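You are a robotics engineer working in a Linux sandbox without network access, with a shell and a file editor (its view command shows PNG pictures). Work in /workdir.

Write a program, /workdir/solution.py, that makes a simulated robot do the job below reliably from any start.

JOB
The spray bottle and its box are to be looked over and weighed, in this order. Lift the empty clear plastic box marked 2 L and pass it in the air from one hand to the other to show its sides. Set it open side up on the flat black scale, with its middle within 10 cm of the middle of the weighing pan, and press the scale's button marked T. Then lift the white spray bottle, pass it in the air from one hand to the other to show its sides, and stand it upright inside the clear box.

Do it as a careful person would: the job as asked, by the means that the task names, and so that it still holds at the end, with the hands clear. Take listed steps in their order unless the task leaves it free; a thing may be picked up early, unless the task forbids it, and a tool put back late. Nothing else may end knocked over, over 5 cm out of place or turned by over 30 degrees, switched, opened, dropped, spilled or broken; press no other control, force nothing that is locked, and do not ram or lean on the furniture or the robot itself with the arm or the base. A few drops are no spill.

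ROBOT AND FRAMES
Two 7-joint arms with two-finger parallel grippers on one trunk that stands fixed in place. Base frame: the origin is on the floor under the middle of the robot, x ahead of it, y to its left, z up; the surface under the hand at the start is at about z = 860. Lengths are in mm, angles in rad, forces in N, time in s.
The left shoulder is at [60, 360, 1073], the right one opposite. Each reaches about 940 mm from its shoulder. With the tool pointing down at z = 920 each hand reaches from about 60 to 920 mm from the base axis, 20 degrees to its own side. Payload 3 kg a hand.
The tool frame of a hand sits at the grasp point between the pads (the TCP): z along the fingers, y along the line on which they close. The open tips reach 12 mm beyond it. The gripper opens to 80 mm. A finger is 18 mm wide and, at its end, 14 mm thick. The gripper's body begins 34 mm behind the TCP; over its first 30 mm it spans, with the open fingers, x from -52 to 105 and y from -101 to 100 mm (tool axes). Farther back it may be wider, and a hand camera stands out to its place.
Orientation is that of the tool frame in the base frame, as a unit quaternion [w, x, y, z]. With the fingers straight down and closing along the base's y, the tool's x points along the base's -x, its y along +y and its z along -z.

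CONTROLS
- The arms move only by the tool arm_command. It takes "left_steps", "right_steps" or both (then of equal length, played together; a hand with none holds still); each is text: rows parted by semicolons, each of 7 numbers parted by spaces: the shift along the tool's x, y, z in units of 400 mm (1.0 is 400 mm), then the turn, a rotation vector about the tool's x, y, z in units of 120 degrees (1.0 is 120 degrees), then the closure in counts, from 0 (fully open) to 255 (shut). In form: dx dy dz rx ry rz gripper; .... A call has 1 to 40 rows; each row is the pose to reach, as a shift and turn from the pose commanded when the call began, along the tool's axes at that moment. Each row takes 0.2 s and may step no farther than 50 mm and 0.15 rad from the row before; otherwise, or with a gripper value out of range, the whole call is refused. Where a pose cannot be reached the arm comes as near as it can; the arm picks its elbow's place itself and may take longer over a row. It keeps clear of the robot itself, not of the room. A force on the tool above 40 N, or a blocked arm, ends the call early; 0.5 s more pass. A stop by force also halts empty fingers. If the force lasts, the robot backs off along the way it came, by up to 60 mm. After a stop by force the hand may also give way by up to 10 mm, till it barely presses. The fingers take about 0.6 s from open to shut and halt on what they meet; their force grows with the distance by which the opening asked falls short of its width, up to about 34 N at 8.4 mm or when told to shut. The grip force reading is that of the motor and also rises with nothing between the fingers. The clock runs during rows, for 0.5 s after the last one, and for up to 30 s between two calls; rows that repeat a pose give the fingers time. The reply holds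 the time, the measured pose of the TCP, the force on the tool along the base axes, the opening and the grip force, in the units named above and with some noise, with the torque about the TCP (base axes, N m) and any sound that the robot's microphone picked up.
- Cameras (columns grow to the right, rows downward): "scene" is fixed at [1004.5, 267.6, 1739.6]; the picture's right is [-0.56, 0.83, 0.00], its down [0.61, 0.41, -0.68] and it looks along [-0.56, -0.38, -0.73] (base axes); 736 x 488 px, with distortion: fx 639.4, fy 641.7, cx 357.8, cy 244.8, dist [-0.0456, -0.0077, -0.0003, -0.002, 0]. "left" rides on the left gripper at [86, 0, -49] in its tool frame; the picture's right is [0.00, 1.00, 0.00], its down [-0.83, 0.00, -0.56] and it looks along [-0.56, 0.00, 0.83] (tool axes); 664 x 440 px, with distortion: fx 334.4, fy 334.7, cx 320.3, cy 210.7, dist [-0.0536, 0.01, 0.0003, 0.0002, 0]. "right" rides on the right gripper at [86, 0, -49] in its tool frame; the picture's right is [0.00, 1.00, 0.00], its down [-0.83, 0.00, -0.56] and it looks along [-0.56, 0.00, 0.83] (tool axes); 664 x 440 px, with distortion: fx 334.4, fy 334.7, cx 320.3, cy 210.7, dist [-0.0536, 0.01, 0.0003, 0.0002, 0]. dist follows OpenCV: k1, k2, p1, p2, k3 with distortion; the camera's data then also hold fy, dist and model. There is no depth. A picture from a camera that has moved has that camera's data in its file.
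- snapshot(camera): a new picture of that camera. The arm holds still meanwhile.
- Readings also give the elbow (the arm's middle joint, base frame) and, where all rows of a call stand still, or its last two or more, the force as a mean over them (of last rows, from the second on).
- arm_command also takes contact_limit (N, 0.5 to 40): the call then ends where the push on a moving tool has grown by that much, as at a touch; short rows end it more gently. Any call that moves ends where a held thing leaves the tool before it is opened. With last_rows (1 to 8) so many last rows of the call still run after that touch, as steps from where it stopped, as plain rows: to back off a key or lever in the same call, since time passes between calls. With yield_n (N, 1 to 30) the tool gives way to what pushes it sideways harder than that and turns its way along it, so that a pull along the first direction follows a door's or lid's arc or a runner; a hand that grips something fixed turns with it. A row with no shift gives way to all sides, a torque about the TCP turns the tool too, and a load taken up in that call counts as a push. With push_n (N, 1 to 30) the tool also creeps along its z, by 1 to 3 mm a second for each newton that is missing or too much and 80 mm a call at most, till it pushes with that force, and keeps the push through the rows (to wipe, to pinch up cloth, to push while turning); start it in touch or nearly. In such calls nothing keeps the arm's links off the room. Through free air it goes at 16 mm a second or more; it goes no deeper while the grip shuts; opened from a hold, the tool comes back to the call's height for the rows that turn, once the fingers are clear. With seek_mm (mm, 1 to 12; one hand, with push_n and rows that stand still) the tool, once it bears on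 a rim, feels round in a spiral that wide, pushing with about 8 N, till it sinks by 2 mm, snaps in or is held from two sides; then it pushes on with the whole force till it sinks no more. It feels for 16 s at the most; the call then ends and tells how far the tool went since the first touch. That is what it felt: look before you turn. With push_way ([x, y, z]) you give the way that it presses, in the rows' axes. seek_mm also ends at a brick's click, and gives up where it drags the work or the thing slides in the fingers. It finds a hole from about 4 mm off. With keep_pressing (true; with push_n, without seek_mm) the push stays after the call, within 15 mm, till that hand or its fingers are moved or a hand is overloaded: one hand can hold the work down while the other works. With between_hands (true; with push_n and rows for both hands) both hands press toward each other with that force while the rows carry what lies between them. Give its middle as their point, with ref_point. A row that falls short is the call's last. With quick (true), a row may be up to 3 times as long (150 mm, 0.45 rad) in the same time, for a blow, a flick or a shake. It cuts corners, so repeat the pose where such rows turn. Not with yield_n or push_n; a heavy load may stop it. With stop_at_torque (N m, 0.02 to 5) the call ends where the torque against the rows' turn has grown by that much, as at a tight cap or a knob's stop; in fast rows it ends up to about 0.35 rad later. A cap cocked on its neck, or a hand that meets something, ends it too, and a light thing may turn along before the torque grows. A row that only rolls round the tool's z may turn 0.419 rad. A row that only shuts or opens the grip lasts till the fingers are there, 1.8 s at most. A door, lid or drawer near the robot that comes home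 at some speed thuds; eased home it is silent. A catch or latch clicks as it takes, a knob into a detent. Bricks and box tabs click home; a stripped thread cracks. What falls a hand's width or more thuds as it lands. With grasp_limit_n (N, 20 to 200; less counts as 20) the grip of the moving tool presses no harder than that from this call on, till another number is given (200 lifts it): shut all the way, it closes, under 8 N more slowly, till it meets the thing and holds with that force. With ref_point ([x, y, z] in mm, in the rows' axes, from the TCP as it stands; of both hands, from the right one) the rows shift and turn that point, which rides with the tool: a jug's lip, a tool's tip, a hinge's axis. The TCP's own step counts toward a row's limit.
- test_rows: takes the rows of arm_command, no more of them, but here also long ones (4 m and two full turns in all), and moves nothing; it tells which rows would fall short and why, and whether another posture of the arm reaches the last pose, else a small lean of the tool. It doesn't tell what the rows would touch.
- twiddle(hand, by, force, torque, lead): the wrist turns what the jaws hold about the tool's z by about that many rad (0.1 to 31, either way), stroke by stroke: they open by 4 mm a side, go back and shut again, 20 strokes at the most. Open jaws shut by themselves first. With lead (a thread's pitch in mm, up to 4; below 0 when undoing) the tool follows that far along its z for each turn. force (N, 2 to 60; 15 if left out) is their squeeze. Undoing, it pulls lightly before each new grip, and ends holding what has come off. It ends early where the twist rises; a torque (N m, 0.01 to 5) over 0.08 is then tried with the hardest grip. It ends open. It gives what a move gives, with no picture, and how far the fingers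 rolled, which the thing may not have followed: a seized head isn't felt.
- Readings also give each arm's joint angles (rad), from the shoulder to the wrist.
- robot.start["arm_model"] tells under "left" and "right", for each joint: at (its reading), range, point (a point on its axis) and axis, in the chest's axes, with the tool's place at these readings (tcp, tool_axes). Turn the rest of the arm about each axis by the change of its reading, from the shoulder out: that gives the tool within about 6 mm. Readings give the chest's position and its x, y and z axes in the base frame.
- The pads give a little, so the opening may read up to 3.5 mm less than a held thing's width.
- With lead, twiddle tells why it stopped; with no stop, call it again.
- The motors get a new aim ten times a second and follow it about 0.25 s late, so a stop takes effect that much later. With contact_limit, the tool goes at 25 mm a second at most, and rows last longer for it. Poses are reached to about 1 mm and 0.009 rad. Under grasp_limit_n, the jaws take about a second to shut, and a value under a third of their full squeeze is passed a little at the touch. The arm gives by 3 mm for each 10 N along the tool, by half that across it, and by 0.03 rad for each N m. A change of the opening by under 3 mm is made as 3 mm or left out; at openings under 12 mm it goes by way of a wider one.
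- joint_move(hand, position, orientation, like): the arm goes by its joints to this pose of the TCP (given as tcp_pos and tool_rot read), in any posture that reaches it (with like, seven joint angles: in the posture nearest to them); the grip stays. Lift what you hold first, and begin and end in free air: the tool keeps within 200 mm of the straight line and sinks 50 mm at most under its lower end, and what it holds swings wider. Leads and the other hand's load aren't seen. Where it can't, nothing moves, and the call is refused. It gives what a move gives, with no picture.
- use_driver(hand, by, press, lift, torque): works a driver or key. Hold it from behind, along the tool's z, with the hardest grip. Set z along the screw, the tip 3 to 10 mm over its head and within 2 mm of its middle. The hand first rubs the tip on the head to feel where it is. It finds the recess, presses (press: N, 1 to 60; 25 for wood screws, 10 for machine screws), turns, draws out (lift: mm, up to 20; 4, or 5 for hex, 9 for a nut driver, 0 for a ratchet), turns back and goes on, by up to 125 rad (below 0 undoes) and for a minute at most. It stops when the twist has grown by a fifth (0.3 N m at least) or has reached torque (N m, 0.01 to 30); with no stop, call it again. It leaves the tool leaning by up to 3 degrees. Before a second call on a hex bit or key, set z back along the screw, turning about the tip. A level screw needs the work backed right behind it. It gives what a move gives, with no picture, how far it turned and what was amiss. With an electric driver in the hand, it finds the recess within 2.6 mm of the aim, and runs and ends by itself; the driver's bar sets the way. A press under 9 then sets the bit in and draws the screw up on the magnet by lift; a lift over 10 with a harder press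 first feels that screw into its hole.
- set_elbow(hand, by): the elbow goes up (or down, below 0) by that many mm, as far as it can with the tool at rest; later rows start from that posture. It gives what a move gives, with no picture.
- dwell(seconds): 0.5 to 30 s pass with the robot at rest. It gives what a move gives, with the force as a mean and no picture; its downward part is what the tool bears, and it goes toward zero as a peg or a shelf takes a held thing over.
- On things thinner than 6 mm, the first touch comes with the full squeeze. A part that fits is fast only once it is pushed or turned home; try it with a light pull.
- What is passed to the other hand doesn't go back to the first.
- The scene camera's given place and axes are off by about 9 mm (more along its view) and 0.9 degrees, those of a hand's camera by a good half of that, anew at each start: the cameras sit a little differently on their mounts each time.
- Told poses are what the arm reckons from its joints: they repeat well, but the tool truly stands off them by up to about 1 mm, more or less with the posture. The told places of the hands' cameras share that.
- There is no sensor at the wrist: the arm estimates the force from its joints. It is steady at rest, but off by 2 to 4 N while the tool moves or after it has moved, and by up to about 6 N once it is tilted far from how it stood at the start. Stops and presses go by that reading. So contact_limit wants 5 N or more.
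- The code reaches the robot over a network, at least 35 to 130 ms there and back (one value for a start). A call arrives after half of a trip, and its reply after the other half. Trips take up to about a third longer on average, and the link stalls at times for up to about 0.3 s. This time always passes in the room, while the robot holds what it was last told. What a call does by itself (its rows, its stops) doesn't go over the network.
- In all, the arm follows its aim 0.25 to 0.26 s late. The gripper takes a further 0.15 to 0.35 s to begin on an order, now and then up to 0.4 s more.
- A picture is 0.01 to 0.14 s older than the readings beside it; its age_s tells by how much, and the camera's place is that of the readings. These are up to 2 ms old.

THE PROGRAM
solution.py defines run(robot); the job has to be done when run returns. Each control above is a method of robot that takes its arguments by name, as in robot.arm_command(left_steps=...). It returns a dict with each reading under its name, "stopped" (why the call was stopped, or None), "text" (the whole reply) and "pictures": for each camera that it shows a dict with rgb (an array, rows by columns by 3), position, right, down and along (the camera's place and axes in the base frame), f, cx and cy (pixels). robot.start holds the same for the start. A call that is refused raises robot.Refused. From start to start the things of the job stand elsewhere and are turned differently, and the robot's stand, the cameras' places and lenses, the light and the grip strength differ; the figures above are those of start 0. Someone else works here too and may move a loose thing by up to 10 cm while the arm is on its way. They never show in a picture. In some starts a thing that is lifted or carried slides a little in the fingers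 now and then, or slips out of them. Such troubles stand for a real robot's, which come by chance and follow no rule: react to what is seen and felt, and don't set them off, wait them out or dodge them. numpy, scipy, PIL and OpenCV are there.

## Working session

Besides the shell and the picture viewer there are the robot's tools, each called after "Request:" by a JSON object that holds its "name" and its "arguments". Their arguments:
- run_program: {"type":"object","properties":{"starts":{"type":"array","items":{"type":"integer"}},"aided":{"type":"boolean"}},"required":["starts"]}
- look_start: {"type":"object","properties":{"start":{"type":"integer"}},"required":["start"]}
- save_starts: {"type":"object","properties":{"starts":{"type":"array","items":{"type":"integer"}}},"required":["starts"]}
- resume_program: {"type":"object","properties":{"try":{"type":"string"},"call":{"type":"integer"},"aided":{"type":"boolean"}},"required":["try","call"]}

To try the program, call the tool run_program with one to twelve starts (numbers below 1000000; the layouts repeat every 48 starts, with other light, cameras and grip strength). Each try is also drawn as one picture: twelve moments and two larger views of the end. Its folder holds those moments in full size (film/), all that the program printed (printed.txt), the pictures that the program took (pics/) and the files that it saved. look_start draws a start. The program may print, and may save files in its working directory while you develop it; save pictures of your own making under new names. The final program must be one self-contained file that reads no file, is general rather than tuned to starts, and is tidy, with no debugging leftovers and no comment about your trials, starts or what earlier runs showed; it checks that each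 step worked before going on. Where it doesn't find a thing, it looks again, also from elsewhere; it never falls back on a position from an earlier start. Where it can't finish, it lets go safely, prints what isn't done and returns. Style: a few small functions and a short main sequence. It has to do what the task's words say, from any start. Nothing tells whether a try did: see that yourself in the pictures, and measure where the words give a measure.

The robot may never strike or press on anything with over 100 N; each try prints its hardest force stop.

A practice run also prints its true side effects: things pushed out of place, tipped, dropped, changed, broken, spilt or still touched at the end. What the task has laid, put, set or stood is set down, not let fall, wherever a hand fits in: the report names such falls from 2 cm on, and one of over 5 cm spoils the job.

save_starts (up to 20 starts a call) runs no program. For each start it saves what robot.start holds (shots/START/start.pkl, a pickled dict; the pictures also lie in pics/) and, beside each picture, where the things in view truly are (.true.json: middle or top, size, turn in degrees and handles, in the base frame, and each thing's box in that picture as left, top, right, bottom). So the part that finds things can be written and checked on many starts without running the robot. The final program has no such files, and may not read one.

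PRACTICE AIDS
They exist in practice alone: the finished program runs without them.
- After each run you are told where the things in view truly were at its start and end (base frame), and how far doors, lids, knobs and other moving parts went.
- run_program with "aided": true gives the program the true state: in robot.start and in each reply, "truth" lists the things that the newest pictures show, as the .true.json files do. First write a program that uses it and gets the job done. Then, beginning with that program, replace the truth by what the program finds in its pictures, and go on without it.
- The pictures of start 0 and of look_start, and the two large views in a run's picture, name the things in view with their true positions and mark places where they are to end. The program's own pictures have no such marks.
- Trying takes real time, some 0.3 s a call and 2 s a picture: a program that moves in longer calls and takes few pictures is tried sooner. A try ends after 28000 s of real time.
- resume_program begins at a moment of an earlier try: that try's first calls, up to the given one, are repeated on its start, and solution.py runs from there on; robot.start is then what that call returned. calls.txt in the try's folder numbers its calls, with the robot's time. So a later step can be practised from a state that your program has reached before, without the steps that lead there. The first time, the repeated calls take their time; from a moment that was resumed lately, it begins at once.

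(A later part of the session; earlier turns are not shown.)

```bash
cd /workdir; sed -n 1,200p runs/017_start85/printed.txt | cut -c1-150 | sed -n 28,100p
```

```text
  r 49.9 [ 522 -599 1151] e0/0.3 Fz -8.8 op 24.0 q -0.0 -0.1 -0.4 2.0 -0.1 1.3 -1.6  
  r 53.0 [ 523 -600 1106] e12/0.2 Fz -6.0 op 24.0 q -0.0 -0.1 -0.4 2.1 -0.1 1.1 -1.7 6 stopped in row 12 (right hand): TOUCH
  r 55.0 [ 522 -600 1106] e1/0.3 Fz 0.7 op 80.1 q -0.0 -0.1 -0.4 2.1 -0.1 1.1 -1.7  
  r 57.5 [ 522 -599 1227] e1/0.3 Fz -0.7 op 80.1 q -0.0 -0.1 -0.4 1.8 -0.1 1.4 -1.6  
FIT v11 bottle (522 -599 860 y-110 t0.0) -> (522 -598 860 y-110 t0.0) q0.81/0.81  
  r 61.1 [ 438 -370 1300] e2/0.3 Fz -0.5 op 80.1 q -0.1 -0.5 0.0 2.0 0.0 1.7 -0.0  
STEP pass_box
  l 64.5 [ 471  188 1269] e1/0.4 Fz 3.4 op 80.1 q 0.2 -0.4 0.1 2.0 0.2 1.4 0.4  
  r 64.5 [ 414 -163 1246] e2/0.3 Fz 0.0 op 80.1 q 0.3 -0.6 0.1 2.2 0.2 1.4 -0.8  
FIT v12 box (493 48 860 y99 t0.0) -> (494 50 860 y99 t0.0) q0.61/0.61  
  l 67.3 [ 471  188 1037] e1/0.3 Fz 2.0 op 80.1 q 0.2 -0.3 0.2 2.5 0.3 0.8 0.3  
  r 67.3 [ 414 -163 1246] e2/0.2 Fz -0.2 op 80.1 q 0.3 -0.6 0.1 2.2 0.2 1.4 -0.8  
FIT v13 box (494 50 860 y99 t0.0) -> (494 50 860 y99 t0.0) q0.60/0.60  
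  l 69.3 [474 175 973] e1/0.3 Fz 1.3 op 80.1 q 0.2 -0.2 0.2 2.6 0.3 0.7 0.3  
  r 69.3 [ 414 -163 1246] e2/0.2 Fz -0.4 op 80.1 q 0.3 -0.6 0.1 2.2 0.2 1.4 -0.8  
FIT v14 box (494 50 860 y99 t0.0) -> (494 49 860 y99 t0.0) q0.58/0.58  
  l 72.5 [476 165 920] e1/0.3 Fz 1.6 op 80.1 q 0.2 -0.0 0.2 2.6 0.4 0.5 0.2 14 
  l 74.7 [476 165 920] e1/0.3 Fz 1.9 op 17.3 q 0.2 -0.0 0.2 2.6 0.4 0.5 0.3  
  l 77.0 [475 165 965] e0/0.2 Fz -0.6 op 17.2 q 0.2 -0.1 0.2 2.6 0.4 0.6 0.3  
  r 80.4 [ 438 -369 1300] e2/0.4 Fz -0.1 op 80.1 q -0.1 -0.5 0.0 2.0 0.0 1.7 -0.0  
  l 82.4 [ 476  166 1019] e1/0.2 Fz -1.1 op 17.2 q 0.2 -0.2 0.2 2.5 0.3 0.8 0.3  
  l 84.2 [ 492  148 1020] e1/0.3 Fz -0.1 op 17.2 q 0.2 -0.2 0.2 2.4 0.3 0.8 0.2  
  r 88.2 [ 490  -26 1222] e3/0.3 Fz -0.6 op 80.1 q 0.4 -0.0 0.3 1.7 -0.1 1.5 -0.9  
FIT v15 box (493 30 960 y90 t0.2) -> (491 30 962 y90 t0.8) q0.65/0.65  
  r 90.7 [ 400   -4 1107] e3/0.5 Fz -1.3 op 80.1 q 0.4 -0.3 0.4 2.3 -0.1 1.0 -0.7  
  r 95.0 [ 419   -5 1019] e2/0.5 Fz -1.3 op 80.1 q 0.4 -0.1 0.4 2.4 -0.2 0.7 -0.7 14 
  r 97.1 [ 420   -5 1019] e1/0.4 Fz -0.6 op 3.1 q 0.4 -0.1 0.4 2.4 -0.2 0.7 -0.7  
  l 99.1 [ 493  147 1020] e1/0.3 Fz 2.2 op 79.6 q 0.2 -0.2 0.2 2.4 0.3 0.8 0.2  
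  l 101.5 [ 492  170 1138] e0/0.2 Fz 1.5 op 79.6 q 0.2 -0.3 0.1 2.3 0.3 1.1 0.2  
STEP set_box
  l 103.8 [ 492  170 1270] e1/0.4 Fz 0.6 op 79.6 q 0.2 -0.3 0.1 1.9 0.2 1.5 0.3  
  l 106.8 [ 611   29 1248] e1/0.3 Fz 1.7 op 79.6 q 0.3 0.1 0.2 1.5 0.1 1.3 -0.4  
FIT v16 scale (782 -199 860 y-0 t0.0) -> (782 -195 860 y0 t0.0) q0.76/0.76  
  r 112.2 [ 749 -235  985] e2/0.5 Fz -1.7 op 3.1 q 0.0 0.5 0.2 1.7 0.0 0.8 -2.0  
FIT v17 box (785 -166 926 y126 t0.5) -> (783 -162 926 y127 t0.8) q0.57/0.57  
  r 115.7 [ 749 -238  937] e11/1.0 Fz 4.3 op 3.1 q 0.0 0.5 0.2 1.7 -0.0 0.7 -2.0 6 stopped in row 13 (right hand): TOUCH
  r 118.5 [ 749 -238  936] e2/0.8 Fz -1.4 op 59.8 q 0.0 0.5 0.2 1.7 -0.0 0.7 -2.0  
  r 120.9 [ 732 -249 1054] e2/0.8 Fz -1.7 op 59.8 q -0.0 0.3 0.2 1.7 0.0 0.9 -2.0  
FIT v18 box (787 -167 878 y125 t0.0) -> (784 -168 878 y124 t0.0) q0.60/0.60  
  l 124.5 [ 439  371 1299] e2/0.2 Fz 1.2 op 79.6 q 0.0 -0.5 -0.0 2.0 -0.0 1.7 -0.0  
STEP press_tare
  r 128.5 [ 661 -264 1006] e1/0.7 Fz -0.7 op 0.0 q 0.1 0.2 0.0 2.1 0.2 0.7 -0.6  
FIT v19 scale (782 -195 860 y0 t0.0) -> (783 -200 860 y-1 t0.0) q0.68/0.34  
  r 133.6 [ 683 -250  903] e0/0.6 Fz -0.7 op 0.0 q 0.1 0.4 0.1 2.1 0.2 0.5 -0.6 14 
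  r 136.4 [ 683 -250  892] e3/0.6 Fz 5.0 op 0.0 q 0.1 0.4 0.1 2.1 0.2 0.5 -0.6 8 
  HEARD : click
  r 138.6 [ 660 -266 1003] e4/0.3 Fz -1.2 op 0.0 q 0.1 0.2 0.1 2.1 0.2 0.7 -0.6  
FIT v20 scale (783 -200 860 y-1 t0.0) -> (783 -200 860 y-0 t0.0) q0.71/0.35  
  r 141.6 [ 660 -265 1270] e2/0.0 Fz -1.5 op 0.0 q 0.1 0.0 0.0 1.6 0.1 1.3 -0.5  
  r 144.4 [ 439 -368 1300] e3/0.7 Fz -0.1 op 79.9 q -0.0 -0.5 -0.0 2.0 -0.0 1.7 -0.0  
STEP pass_bottle
  r 148.1 [ 496 -662 1272] e3/0.5 Fz -2.5 op 79.9 q 0.1 0.0 -0.9 1.5 0.4 1.8 -2.0  
FIT v21 bottle (522 -598 860 y-110 t0.0) -> (522 -599 860 y-110 t0.0) q0.69/0.50  
  r 150.1 [ 498 -663 1220] e1/0.2 Fz 0.4 op 79.9 q 0.2 -0.0 -0.9 1.7 0.4 1.6 -2.0  
FIT v22 bottle (522 -599 860 y-110 t0.0) -> (522 -599 860 y-110 t0.0) q0.73/0.57  
  r 152.1 [ 508 -638 1161] e0/0.2 Fz -1.2 op 79.9 q 0.2 -0.1 -0.9 1.9 0.4 1.4 -2.0  
FIT v23 bottle (522 -599 860 y-110 t0.0) -> (522 -599 860 y-110 t0.0) q0.67/0.52  
  r 155.3 [ 515 -617 1111] e0/0.2 Fz -0.5 op 79.9 q 0.2 -0.1 -0.8 2.0 0.4 1.3 -2.0 14 
  r 157.3 [ 515 -618 1111] e1/0.4 Fz 0.4 op 24.0 q 0.2 -0.0 -0.8 2.0 0.4 1.3 -2.0  
  r 159.6 [ 516 -617 1155] e1/0.3 Fz -9.8 op 24.0 q 0.2 -0.1 -0.8 1.9 0.4 1.4 -1.9  
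  r 161.6 [ 516 -617 1211] e0/0.0 Fz -8.8 op 24.0 q 0.2 -0.1 -0.8 1.8 0.4 1.5 -1.9  
  r 166.6 [ 496 -107 1211] e3/0.3 Fz -9.4 op 24.0 q 0.6 -0.3 -0.1 2.1 0.4 1.2 -1.3  
  r 167.4 [ 496  -99 1210] e3/0.6 Fz -8.0 op 24.0 q 0.6 -0.3 -0.1 2.1 0.4 1.2 -1.3  
  l 170.4 [ 335   77 1297] e2/0.0 Fz 3.7 op 79.6 q 0.4 -0.8 0.2 2.3 0.3 1.2 -0.2  
FIT v24 bottle (495 -80 960 y-91 t0.1) -> (495 -78 960 y-91 t0.3) q0.64/0.64  
  l 173.9 [ 496   22 1239] e1/0.3 Fz 3.6 op 79.6 q 1.2 -0.4 -0.7 2.2 1.2 0.9 -1.8  
  l 178.2 [ 496  -61 1208] e1/0.3 Fz 2.6 op 79.6 q 1.2 -0.2 -0.6 2.1 1.4 0.8 -1.9 14 
  l 180.5 [ 496  -62 1208] e1/0.3 Fz 2.4 op 24.0 q 1.2 -0.2 -0.6 2.1 1.4 0.8 -1.9  
  r 182.7 [ 496  -99 1211] e0/0.4 Fz -1.3 op 80.1 q 0.6 -0.3 -0.1 2.1 0.4 1.2 -1.3  
  r 185.1 [ 496 -145 1321] e1/0.4 Fz -1.1 op 80.1 q 0.5 -0.3 -0.2 1.8 0.4 1.5 -1.2  
  r 189.1 [ 442 -370 1300] e2/0.3 Fz -0.5 op 80.1 q 0.1 -0.5 -0.1 2.0 -0.0 1.7 0.0  
STEP stand_bottle
  l 191.2 [ 496  -62 1248] e1/0.3 Fz -5.4 op 24.0 q 1.2 -0.2 -0.6 2.1 1.3 0.8 -1.8  
```

```bash
cd /workdir; cp dev/main.py dev/main_v5.py
cat > solution.py <<'E'
def run(robot):
    for k, v in robot.start.items():
        if k.startswith("left") or k in ("t", "truth"):
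            print(k, v)
E
```

```text
(no output)
```

Request:
{"name": "resume_program", "arguments": {"try": "019_start93", "call": 44, "aided": true}}

```text
start 93: the program ran to its end; ended at 89 s after 0 calls; force stops 0; side effects: tray is still touched; tray doesn't lie flat; picture: runs/020_start93/film.png
truly, at the start (base frame, mm): finished parts box middle [425.0, 103.0, 901.0], turned 103.0 degrees; bench scale pan top [733.0, -100.0, 878.0], turned -90.0 degrees; bench scale tare button middle [629.0, -155.0, 879.0], slid to -0.0 (shut 0.0, open 2.0); spray bottle middle [444.0, -282.0, 995.0], turned 156.0 degrees; tray top [425.0, 103.0, 864.0], turned 103.0 degrees; spray bottle trigger middle [478.0, -297.0, 1085.0], turned to -0.0 degrees (shut 0.0, open 20.0); thick printed peg middle [605.0, 155.0, 875.0], turned -90.0 degrees; printed peg middle [620.0, 205.0, 875.0], turned -90.0 degrees; printed hook middle [631.0, 84.0, 864.0], turned -140.0 degrees; printed hook middle [701.0, 171.0, 864.0], turned -65.0 degrees; printed test cube middle [710.0, 65.0, 870.0], turned -75.0 degrees; print head middle [841.0, -401.0, 1080.0], slid to 90.0 (shut 0.0, open 100.0); printer file button middle [702.0, -394.0, 889.0], slid to -0.0 (shut 0.0, open 2.0); printer heat button middle [702.0, -426.0, 889.0], slid to -0.0 (shut 0.0, open 2.0); filament scrap middle [633.0, -228.0, 861.0], turned -60.0 degrees; printer print button middle [702.0, -458.0, 889.0], slid to -0.0 (shut 0.0, open 2.0)
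truly, at the end (base frame, mm): finished parts box middle [445.0, 51.0, 953.0], turned 90.0 degrees; bench scale pan top [733.0, -100.0, 878.0], turned -90.0 degrees; bench scale tare button middle [629.0, -155.0, 879.0], slid to -0.0 (shut 0.0, open 2.0); spray bottle middle [472.0, -504.0, 995.0], turned 70.0 degrees; tray top [445.0, 67.0, 919.0], turned 90.0 degrees; thick printed peg middle [605.0, 155.0, 875.0], turned -90.0 degrees; printed peg middle [620.0, 205.0, 875.0], turned -90.0 degrees; printed hook middle [631.0, 84.0, 864.0], turned -140.0 degrees; printed hook middle [701.0, 171.0, 864.0], turned -65.0 degrees; index card middle [630.0, 335.0, 861.0], turned -94.0 degrees; printed test cube middle [710.0, 65.0, 870.0], turned -75.0 degrees; printed base plate middle [735.0, 315.0, 866.0], turned -86.0 degrees; bench scale middle [715.0, -100.0, 869.0], turned -90.0 degrees; index card middle [635.0, 485.0, 861.0], turned -87.0 degrees; washer middle [855.0, 95.0, 875.0], turned -90.0 degrees
truly, parts that move: bench scale tare button slides from 0 (shut) to 2 (open) mm: -0 at the start, -0 to -0 on the way, -0 at the end; spray bottle trigger turns from 0 (shut) to 20 (open) degrees: -0 at the start, -0 to -0 on the way, -0 at the end; print head slides from 0 (shut) to 100 (open) mm: 90 at the start, 90 to 90 on the way, 90 at the end; printer file button slides from 0 (shut) to 2 (open) mm: -0 at the start, -0 to -0 on the way, -0 at the end; printer heat button slides from 0 (shut) to 2 (open) mm: -0 at the start, -0 to -0 on the way, -0 at the end; printer print button slides from 0 (shut) to 2 (open) mm: -0 at the start, -0 to -0 on the way, -0 at the end; printer power switch turns from -11 (shut) to 11 (open) degrees: -11 at the start,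 -11 to -11 on the way, -11 at the end; print bed slides from -32 (shut) to 32 (open) mm: 0 at the start, 0 to 0 on the way, 0 at the end
t 88.7
left_tcp_pos [442.7, 147.3, 1020.4]
left_tool_rot [-0.002, -0.002, 0.994, -0.105]
left_contact_force [2.8, 2.0, -1.2]
left_wrist_torque [-0.01, 0.28, -0.28]
left_opening 21.6
left_grip_force 44.1
left_joint angles [0.082, -0.323, 0.367, 2.555, 0.415, 0.846, 0.169]
left_elbow [30.0, 333.0, 1397.1]
truth [{'name': 'finished parts box', 'centre': [445.0, 51.0, 953.0], 'size': [251.0, 171.0, 82.0], 'yaw': 90.0, 'tilt': 25, 'foot_top_z': [862.0, 1044.0]}, {'name': 'bench scale pan', 'top': [733.0, -100.0, 878.0], 'size': [146.0, 140.0], 'yaw': -90.0}, {'name': 'bench scale tare button', 'centre': [629.0, -155.0, 879.0], 'handles': [[629.0, -155.0, 881.0]], 'moves': 'slides', 'axis': [0.0, 0.0, -1.0], 'now': -0.0, 'shut_open': [0.0, 2.0]}, {'name': 'spray bottle', 'centre': [472.0, -504.0, 995.0], 'size': [111.0, 58.0, 270.0], 'yaw': 70.0, 'tilt': 0, 'foot_top_z': [860.0, 1130.0]}, {'name': 'tray', 'top': [445.0, 67.0, 919.0], 'size': [179.0, 99.0], 'yaw': 90.0}, {'name': 'thick printed peg', 'centre': [605.0, 155.0, 875.0], 'size': [18.0, 18.0, 30.0], 'yaw': -90.0, 'tilt': 0, 'foot_top_z': [860.0, 890.0]}, {'name': 'printed peg', 'centre': [620.0, 205.0, 875.0], 'size': [18.0, 18.0, 30.0], 'yaw': -90.0, 'tilt': 0, 'foot_top_z': [860.0, 890.0]}, {'name': 'printed hook', 'centre': [631.0, 84.0, 864.0], 'size': [46.0, 31.0, 9.0], 'yaw': -140.0, 'tilt': 0, 'foot_top_z': [860.0, 869.0]}, {'name': 'printed hook', 'centre': [701.0, 171.0, 864.0], 'size': [46.0, 31.0, 9.0], 'yaw': -65.0, 'tilt': 0, 'foot_top_z': [860.0, 869.0]}, {'name': 'index card', 'centre': [630.0, 335.0, 861.0], 'size': [127.0, 76.0, 2.0], 'yaw': -94.0, 'tilt': 0, 'foot_top_z':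 [860.0, 862.0]}, {'name': 'printed test cube', 'centre': [710.0, 65.0, 870.0], 'size': [20.0, 20.0, 20.0], 'yaw': -75.0, 'tilt': 0, 'foot_top_z': [860.0, 880.0]}, {'name': 'printed base plate', 'centre': [735.0, 315.0, 866.0], 'size': [120.0, 70.0, 12.0], 'yaw': -86.0, 'tilt': 0, 'foot_top_z': [860.0, 872.0]}, {'name': 'bench scale', 'centre': [715.0, -100.0, 869.0], 'size': [170.0, 220.0, 18.0], 'yaw': -90.0, 'tilt': 0, 'foot_top_z': [860.0, 878.0]}, {'name': 'index card', 'centre': [635.0, 485.0, 861.0], 'size': [127.0, 76.0, 2.0], 'yaw': -87.0, 'tilt': 0, 'foot_top_z': [860.0, 862.0]}, {'name': 'washer', 'centre': [855.0, 95.0, 875.0], 'size': [24.0, 24.0, 3.0], 'yaw': -90.0, 'tilt': 0, 'foot_top_z': [874.0, 877.0]}]
```

```bash
cd /workdir; cat > solution.py <<'E'
def run(robot):
    s = robot.start
    print(s["t"], s["left_tcp_pos"], s["left_opening"], s["left_grip_force"], s["left_contact_force"], s["left_wrist_torque"], [t for t in s.get("truth", []) if "box" in t["name"]])
E
```

```text
(no output)
```

Request:
{"name": "resume_program", "arguments": {"try": "019_start93", "call": 39, "aided": true}}

```text
start 93: the program ran to its end; ended at 75 s after 0 calls; force stops 0; side effects: tray is still touched; picture: runs/021_start93/film.png
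truly, at the start (base frame, mm): finished parts box middle [425.0, 103.0, 901.0], turned 103.0 degrees; bench scale pan top [733.0, -100.0, 878.0], turned -90.0 degrees; bench scale tare button middle [629.0, -155.0, 879.0], slid to -0.0 (shut 0.0, open 2.0); spray bottle middle [444.0, -282.0, 995.0], turned 156.0 degrees; tray top [425.0, 103.0, 864.0], turned 103.0 degrees; spray bottle trigger middle [478.0, -297.0, 1085.0], turned to -0.0 degrees (shut 0.0, open 20.0); thick printed peg middle [605.0, 155.0, 875.0], turned -90.0 degrees; printed peg middle [620.0, 205.0, 875.0], turned -90.0 degrees; printed hook middle [631.0, 84.0, 864.0], turned -140.0 degrees; printed hook middle [701.0, 171.0, 864.0], turned -65.0 degrees; printed test cube middle [710.0, 65.0, 870.0], turned -75.0 degrees; print head middle [841.0, -401.0, 1080.0], slid to 90.0 (shut 0.0, open 100.0); printer file button middle [702.0, -394.0, 889.0], slid to -0.0 (shut 0.0, open 2.0); printer heat button middle [702.0, -426.0, 889.0], slid to -0.0 (shut 0.0, open 2.0); filament scrap middle [633.0, -228.0, 861.0], turned -60.0 degrees; printer print button middle [702.0, -458.0, 889.0], slid to -0.0 (shut 0.0, open 2.0)
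truly, at the end (base frame, mm): finished parts box middle [425.0, 105.0, 902.0], turned 103.0 degrees; bench scale pan top [733.0, -100.0, 878.0], turned -90.0 degrees; bench scale tare button middle [629.0, -155.0, 879.0], slid to -0.0 (shut 0.0, open 2.0); spray bottle middle [472.0, -504.0, 995.0], turned 70.0 degrees; tray top [425.0, 105.0, 865.0], turned 103.0 degrees; thick printed peg middle [605.0, 155.0, 875.0], turned -90.0 degrees; printed peg middle [620.0, 205.0, 875.0], turned -90.0 degrees; index card middle [630.0, 335.0, 861.0], turned -94.0 degrees; printed hook middle [631.0, 84.0, 864.0], turned -140.0 degrees; printed hook middle [701.0, 171.0, 864.0], turned -65.0 degrees; printed test cube middle [710.0, 65.0, 870.0], turned -75.0 degrees; printed base plate middle [735.0, 315.0, 866.0], turned -86.0 degrees; index card middle [635.0, 485.0, 861.0], turned -87.0 degrees; index card middle [740.0, 480.0, 861.0], turned -97.0 degrees
truly, parts that move: bench scale tare button slides from 0 (shut) to 2 (open) mm: -0 at the start, -0 to -0 on the way, -0 at the end; spray bottle trigger turns from 0 (shut) to 20 (open) degrees: -0 at the start, -0 to -0 on the way, -0 at the end; print head slides from 0 (shut) to 100 (open) mm: 90 at the start, 90 to 90 on the way, 90 at the end; printer file button slides from 0 (shut) to 2 (open) mm: -0 at the start, -0 to -0 on the way, -0 at the end; printer heat button slides from 0 (shut) to 2 (open) mm: -0 at the start, -0 to -0 on the way, -0 at the end; printer print button slides from 0 (shut) to 2 (open) mm: -0 at the start, -0 to -0 on the way, -0 at the end; printer power switch turns from -11 (shut) to 11 (open) degrees: -11 at the start, -11 to -11 on the way, -11 at the end; print bed slides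 from -32 (shut) to 32 (open) mm: 0 at the start, 0 to 0 on the way, 0 at the end
75.1 [396.6, 218.6, 920.5] 17.0 44.2 [-0.2, 1.0, 3.8] [0.06, -0.11, 0.12] [{'name': 'finished parts box', 'centre': [425.0, 105.0, 902.0], 'size': [251.0, 171.0, 82.0], 'yaw': 103.0, 'tilt': 0, 'foot_top_z': [860.0, 943.0]}]
```

Request:
{"name": "resume_program", "arguments": {"try": "019_start93", "call": 40, "aided": true}}

```text
start 93: the program ran to its end; ended at 77 s after 0 calls; force stops 0; side effects: tray is still touched; picture: runs/022_start93/film.png
truly, at the start (base frame, mm): finished parts box middle [425.0, 103.0, 901.0], turned 103.0 degrees; bench scale pan top [733.0, -100.0, 878.0], turned -90.0 degrees; bench scale tare button middle [629.0, -155.0, 879.0], slid to -0.0 (shut 0.0, open 2.0); spray bottle middle [444.0, -282.0, 995.0], turned 156.0 degrees; tray top [425.0, 103.0, 864.0], turned 103.0 degrees; spray bottle trigger middle [478.0, -297.0, 1085.0], turned to -0.0 degrees (shut 0.0, open 20.0); thick printed peg middle [605.0, 155.0, 875.0], turned -90.0 degrees; printed peg middle [620.0, 205.0, 875.0], turned -90.0 degrees; printed hook middle [631.0, 84.0, 864.0], turned -140.0 degrees; printed hook middle [701.0, 171.0, 864.0], turned -65.0 degrees; printed test cube middle [710.0, 65.0, 870.0], turned -75.0 degrees; print head middle [841.0, -401.0, 1080.0], slid to 90.0 (shut 0.0, open 100.0); printer file button middle [702.0, -394.0, 889.0], slid to -0.0 (shut 0.0, open 2.0); printer heat button middle [702.0, -426.0, 889.0], slid to -0.0 (shut 0.0, open 2.0); filament scrap middle [633.0, -228.0, 861.0], turned -60.0 degrees; printer print button middle [702.0, -458.0, 889.0], slid to -0.0 (shut 0.0, open 2.0)
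truly, at the end (base frame, mm): finished parts box middle [427.0, 105.0, 947.0], turned 103.0 degrees; bench scale pan top [733.0, -100.0, 878.0], turned -90.0 degrees; bench scale tare button middle [629.0, -155.0, 879.0], slid to -0.0 (shut 0.0, open 2.0); spray bottle middle [472.0, -504.0, 995.0], turned 70.0 degrees; tray top [427.0, 105.0, 910.0], turned 103.0 degrees; thick printed peg middle [605.0, 155.0, 875.0], turned -90.0 degrees; printed peg middle [620.0, 205.0, 875.0], turned -90.0 degrees; index card middle [630.0, 335.0, 861.0], turned -94.0 degrees; printed hook middle [631.0, 84.0, 864.0], turned -140.0 degrees; printed hook middle [701.0, 171.0, 864.0], turned -65.0 degrees; printed test cube middle [710.0, 65.0, 870.0], turned -75.0 degrees; printed base plate middle [735.0, 315.0, 866.0], turned -86.0 degrees; index card middle [635.0, 485.0, 861.0], turned -87.0 degrees; index card middle [740.0, 480.0, 861.0], turned -97.0 degrees
truly, parts that move: bench scale tare button slides from 0 (shut) to 2 (open) mm: -0 at the start, -0 to -0 on the way, -0 at the end; spray bottle trigger turns from 0 (shut) to 20 (open) degrees: -0 at the start, -0 to -0 on the way, -0 at the end; print head slides from 0 (shut) to 100 (open) mm: 90 at the start, 90 to 90 on the way, 90 at the end; printer file button slides from 0 (shut) to 2 (open) mm: -0 at the start, -0 to -0 on the way, -0 at the end; printer heat button slides from 0 (shut) to 2 (open) mm: -0 at the start, -0 to -0 on the way, -0 at the end; printer print button slides from 0 (shut) to 2 (open) mm: -0 at the start, -0 to -0 on the way, -0 at the end
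77.3 [397.8, 218.9, 965.6] 17.0 44.1 [1.8, 1.9, -3.4] [-0.04, 0.27, -0.18] [{'name': 'finished parts box', 'centre': [427.0, 105.0, 947.0], 'size': [251.0, 171.0, 82.0], 'yaw': 103.0, 'tilt': 1, 'foot_top_z': [905.0, 990.0]}]
```

```bash
cd /workdir; cp dev/main.py solution.py; for f in runs/01[0-79]_*/printed.txt; do if grep -q "slipped out" $f; then echo "== $f"; grep -B7 "slipped out" $f | cut -c1-130 | grep -v "^FIT\|^DETECT" | tail -12; fi; done; ls runs | grep -c "^01[0-79]"
```

```text
== runs/012_start95/printed.txt
  r 29.7 [ 367   80 1269] e1/0.1 Fz -0.8 op 80.0 q 0.3 -0.1 0.7 1.6 0.0 1.6 1.6  
  r 31.7 [ 367   80 1224] e1/0.1 Fz 0.5 op 80.0 q 0.3 -0.1 0.7 1.8 0.1 1.5 1.6  
  r 37.0 [ 370   80 1113] e1/0.2 Fz -0.4 op 80.0 q 0.3 -0.1 0.7 2.0 0.1 1.2 1.6 14 
  r 39.2 [ 370   80 1113] e1/0.1 Fz -0.4 op 24.1 q 0.3 -0.1 0.7 2.0 0.1 1.2 1.6  
  r 40.9 [ 369   80 1151] e3/0.1 Fz -0.6 op 0.0 q 0.3 -0.1 0.7 1.9 0.1 1.3 1.6  stopped in row 7 (right hand): the held thing left
Trouble while trying to stand the bottle out of the way to the scale: the bottle slipped out of the right hand
== runs/016_start67/printed.txt
  r 150.6 [ 452 -612 1225] e6/0.6 Fz 1.0 op 79.7 q 0.3 -0.4 -0.9 1.9 0.1 1.5 -1.7  
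  r 152.7 [ 461 -586 1166] e6/0.6 Fz 0.0 op 79.7 q 0.3 -0.4 -0.8 2.1 0.1 1.4 -1.7  
  r 155.9 [ 469 -566 1116] e5/0.7 Fz 0.1 op 79.7 q 0.3 -0.4 -0.8 2.3 0.2 1.2 -1.8 14 
  r 158.2 [ 469 -565 1116] e5/0.6 Fz 0.1 op 23.9 q 0.3 -0.4 -0.8 2.3 0.2 1.2 -1.8  
  r 160.0 [ 469 -565 1157] e3/0.7 Fz -0.7 op 0.0 q 0.3 -0.4 -0.8 2.2 0.1 1.3 -1.7  stopped in row 7 (right hand): the held thing l
Trouble while trying to pass the bottle from the right hand to the left: the bottle slipped out of the right hand
== runs/017_start78/printed.txt
  l 72.3 [595 190 920] e0/0.4 Fz 1.0 op 17.3 q 0.2 0.3 0.1 2.0 0.1 1.0 -1.2  
  l 74.5 [596 190 965] e1/0.4 Fz -3.0 op 17.3 q 0.2 0.3 0.1 2.0 0.1 1.1 -1.2  
  r 78.0 [ 440 -370 1300] e0/0.3 Fz -2.4 op 79.7 q -0.2 -0.5 0.1 2.0 0.0 1.7 -0.1  
  l 80.0 [ 596  191 1020] e1/0.0 Fz -3.1 op 17.3 q 0.2 0.2 0.1 1.9 0.1 1.2 -1.2  
  l 84.1 [ 494  148 1020] e1/0.2 Fz -0.5 op 0.0 q 0.2 -0.2 0.2 2.4 0.3 0.8 0.2  stopped in row 16 (left hand): the held thing left
  HEARD : thud
stopped in row 16 (left hand): the held thing left the tool; the commande
Trouble while trying to pass the box from the left hand to the right: the box slipped out of the left hand
== runs/019_start93/printed.txt
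Trouble while trying to pass the box from the left hand to the right: the box is not to be seen in the left hand
Trouble while trying to pass the box from the left hand to the right: the box slipped out of the right hand
61
```

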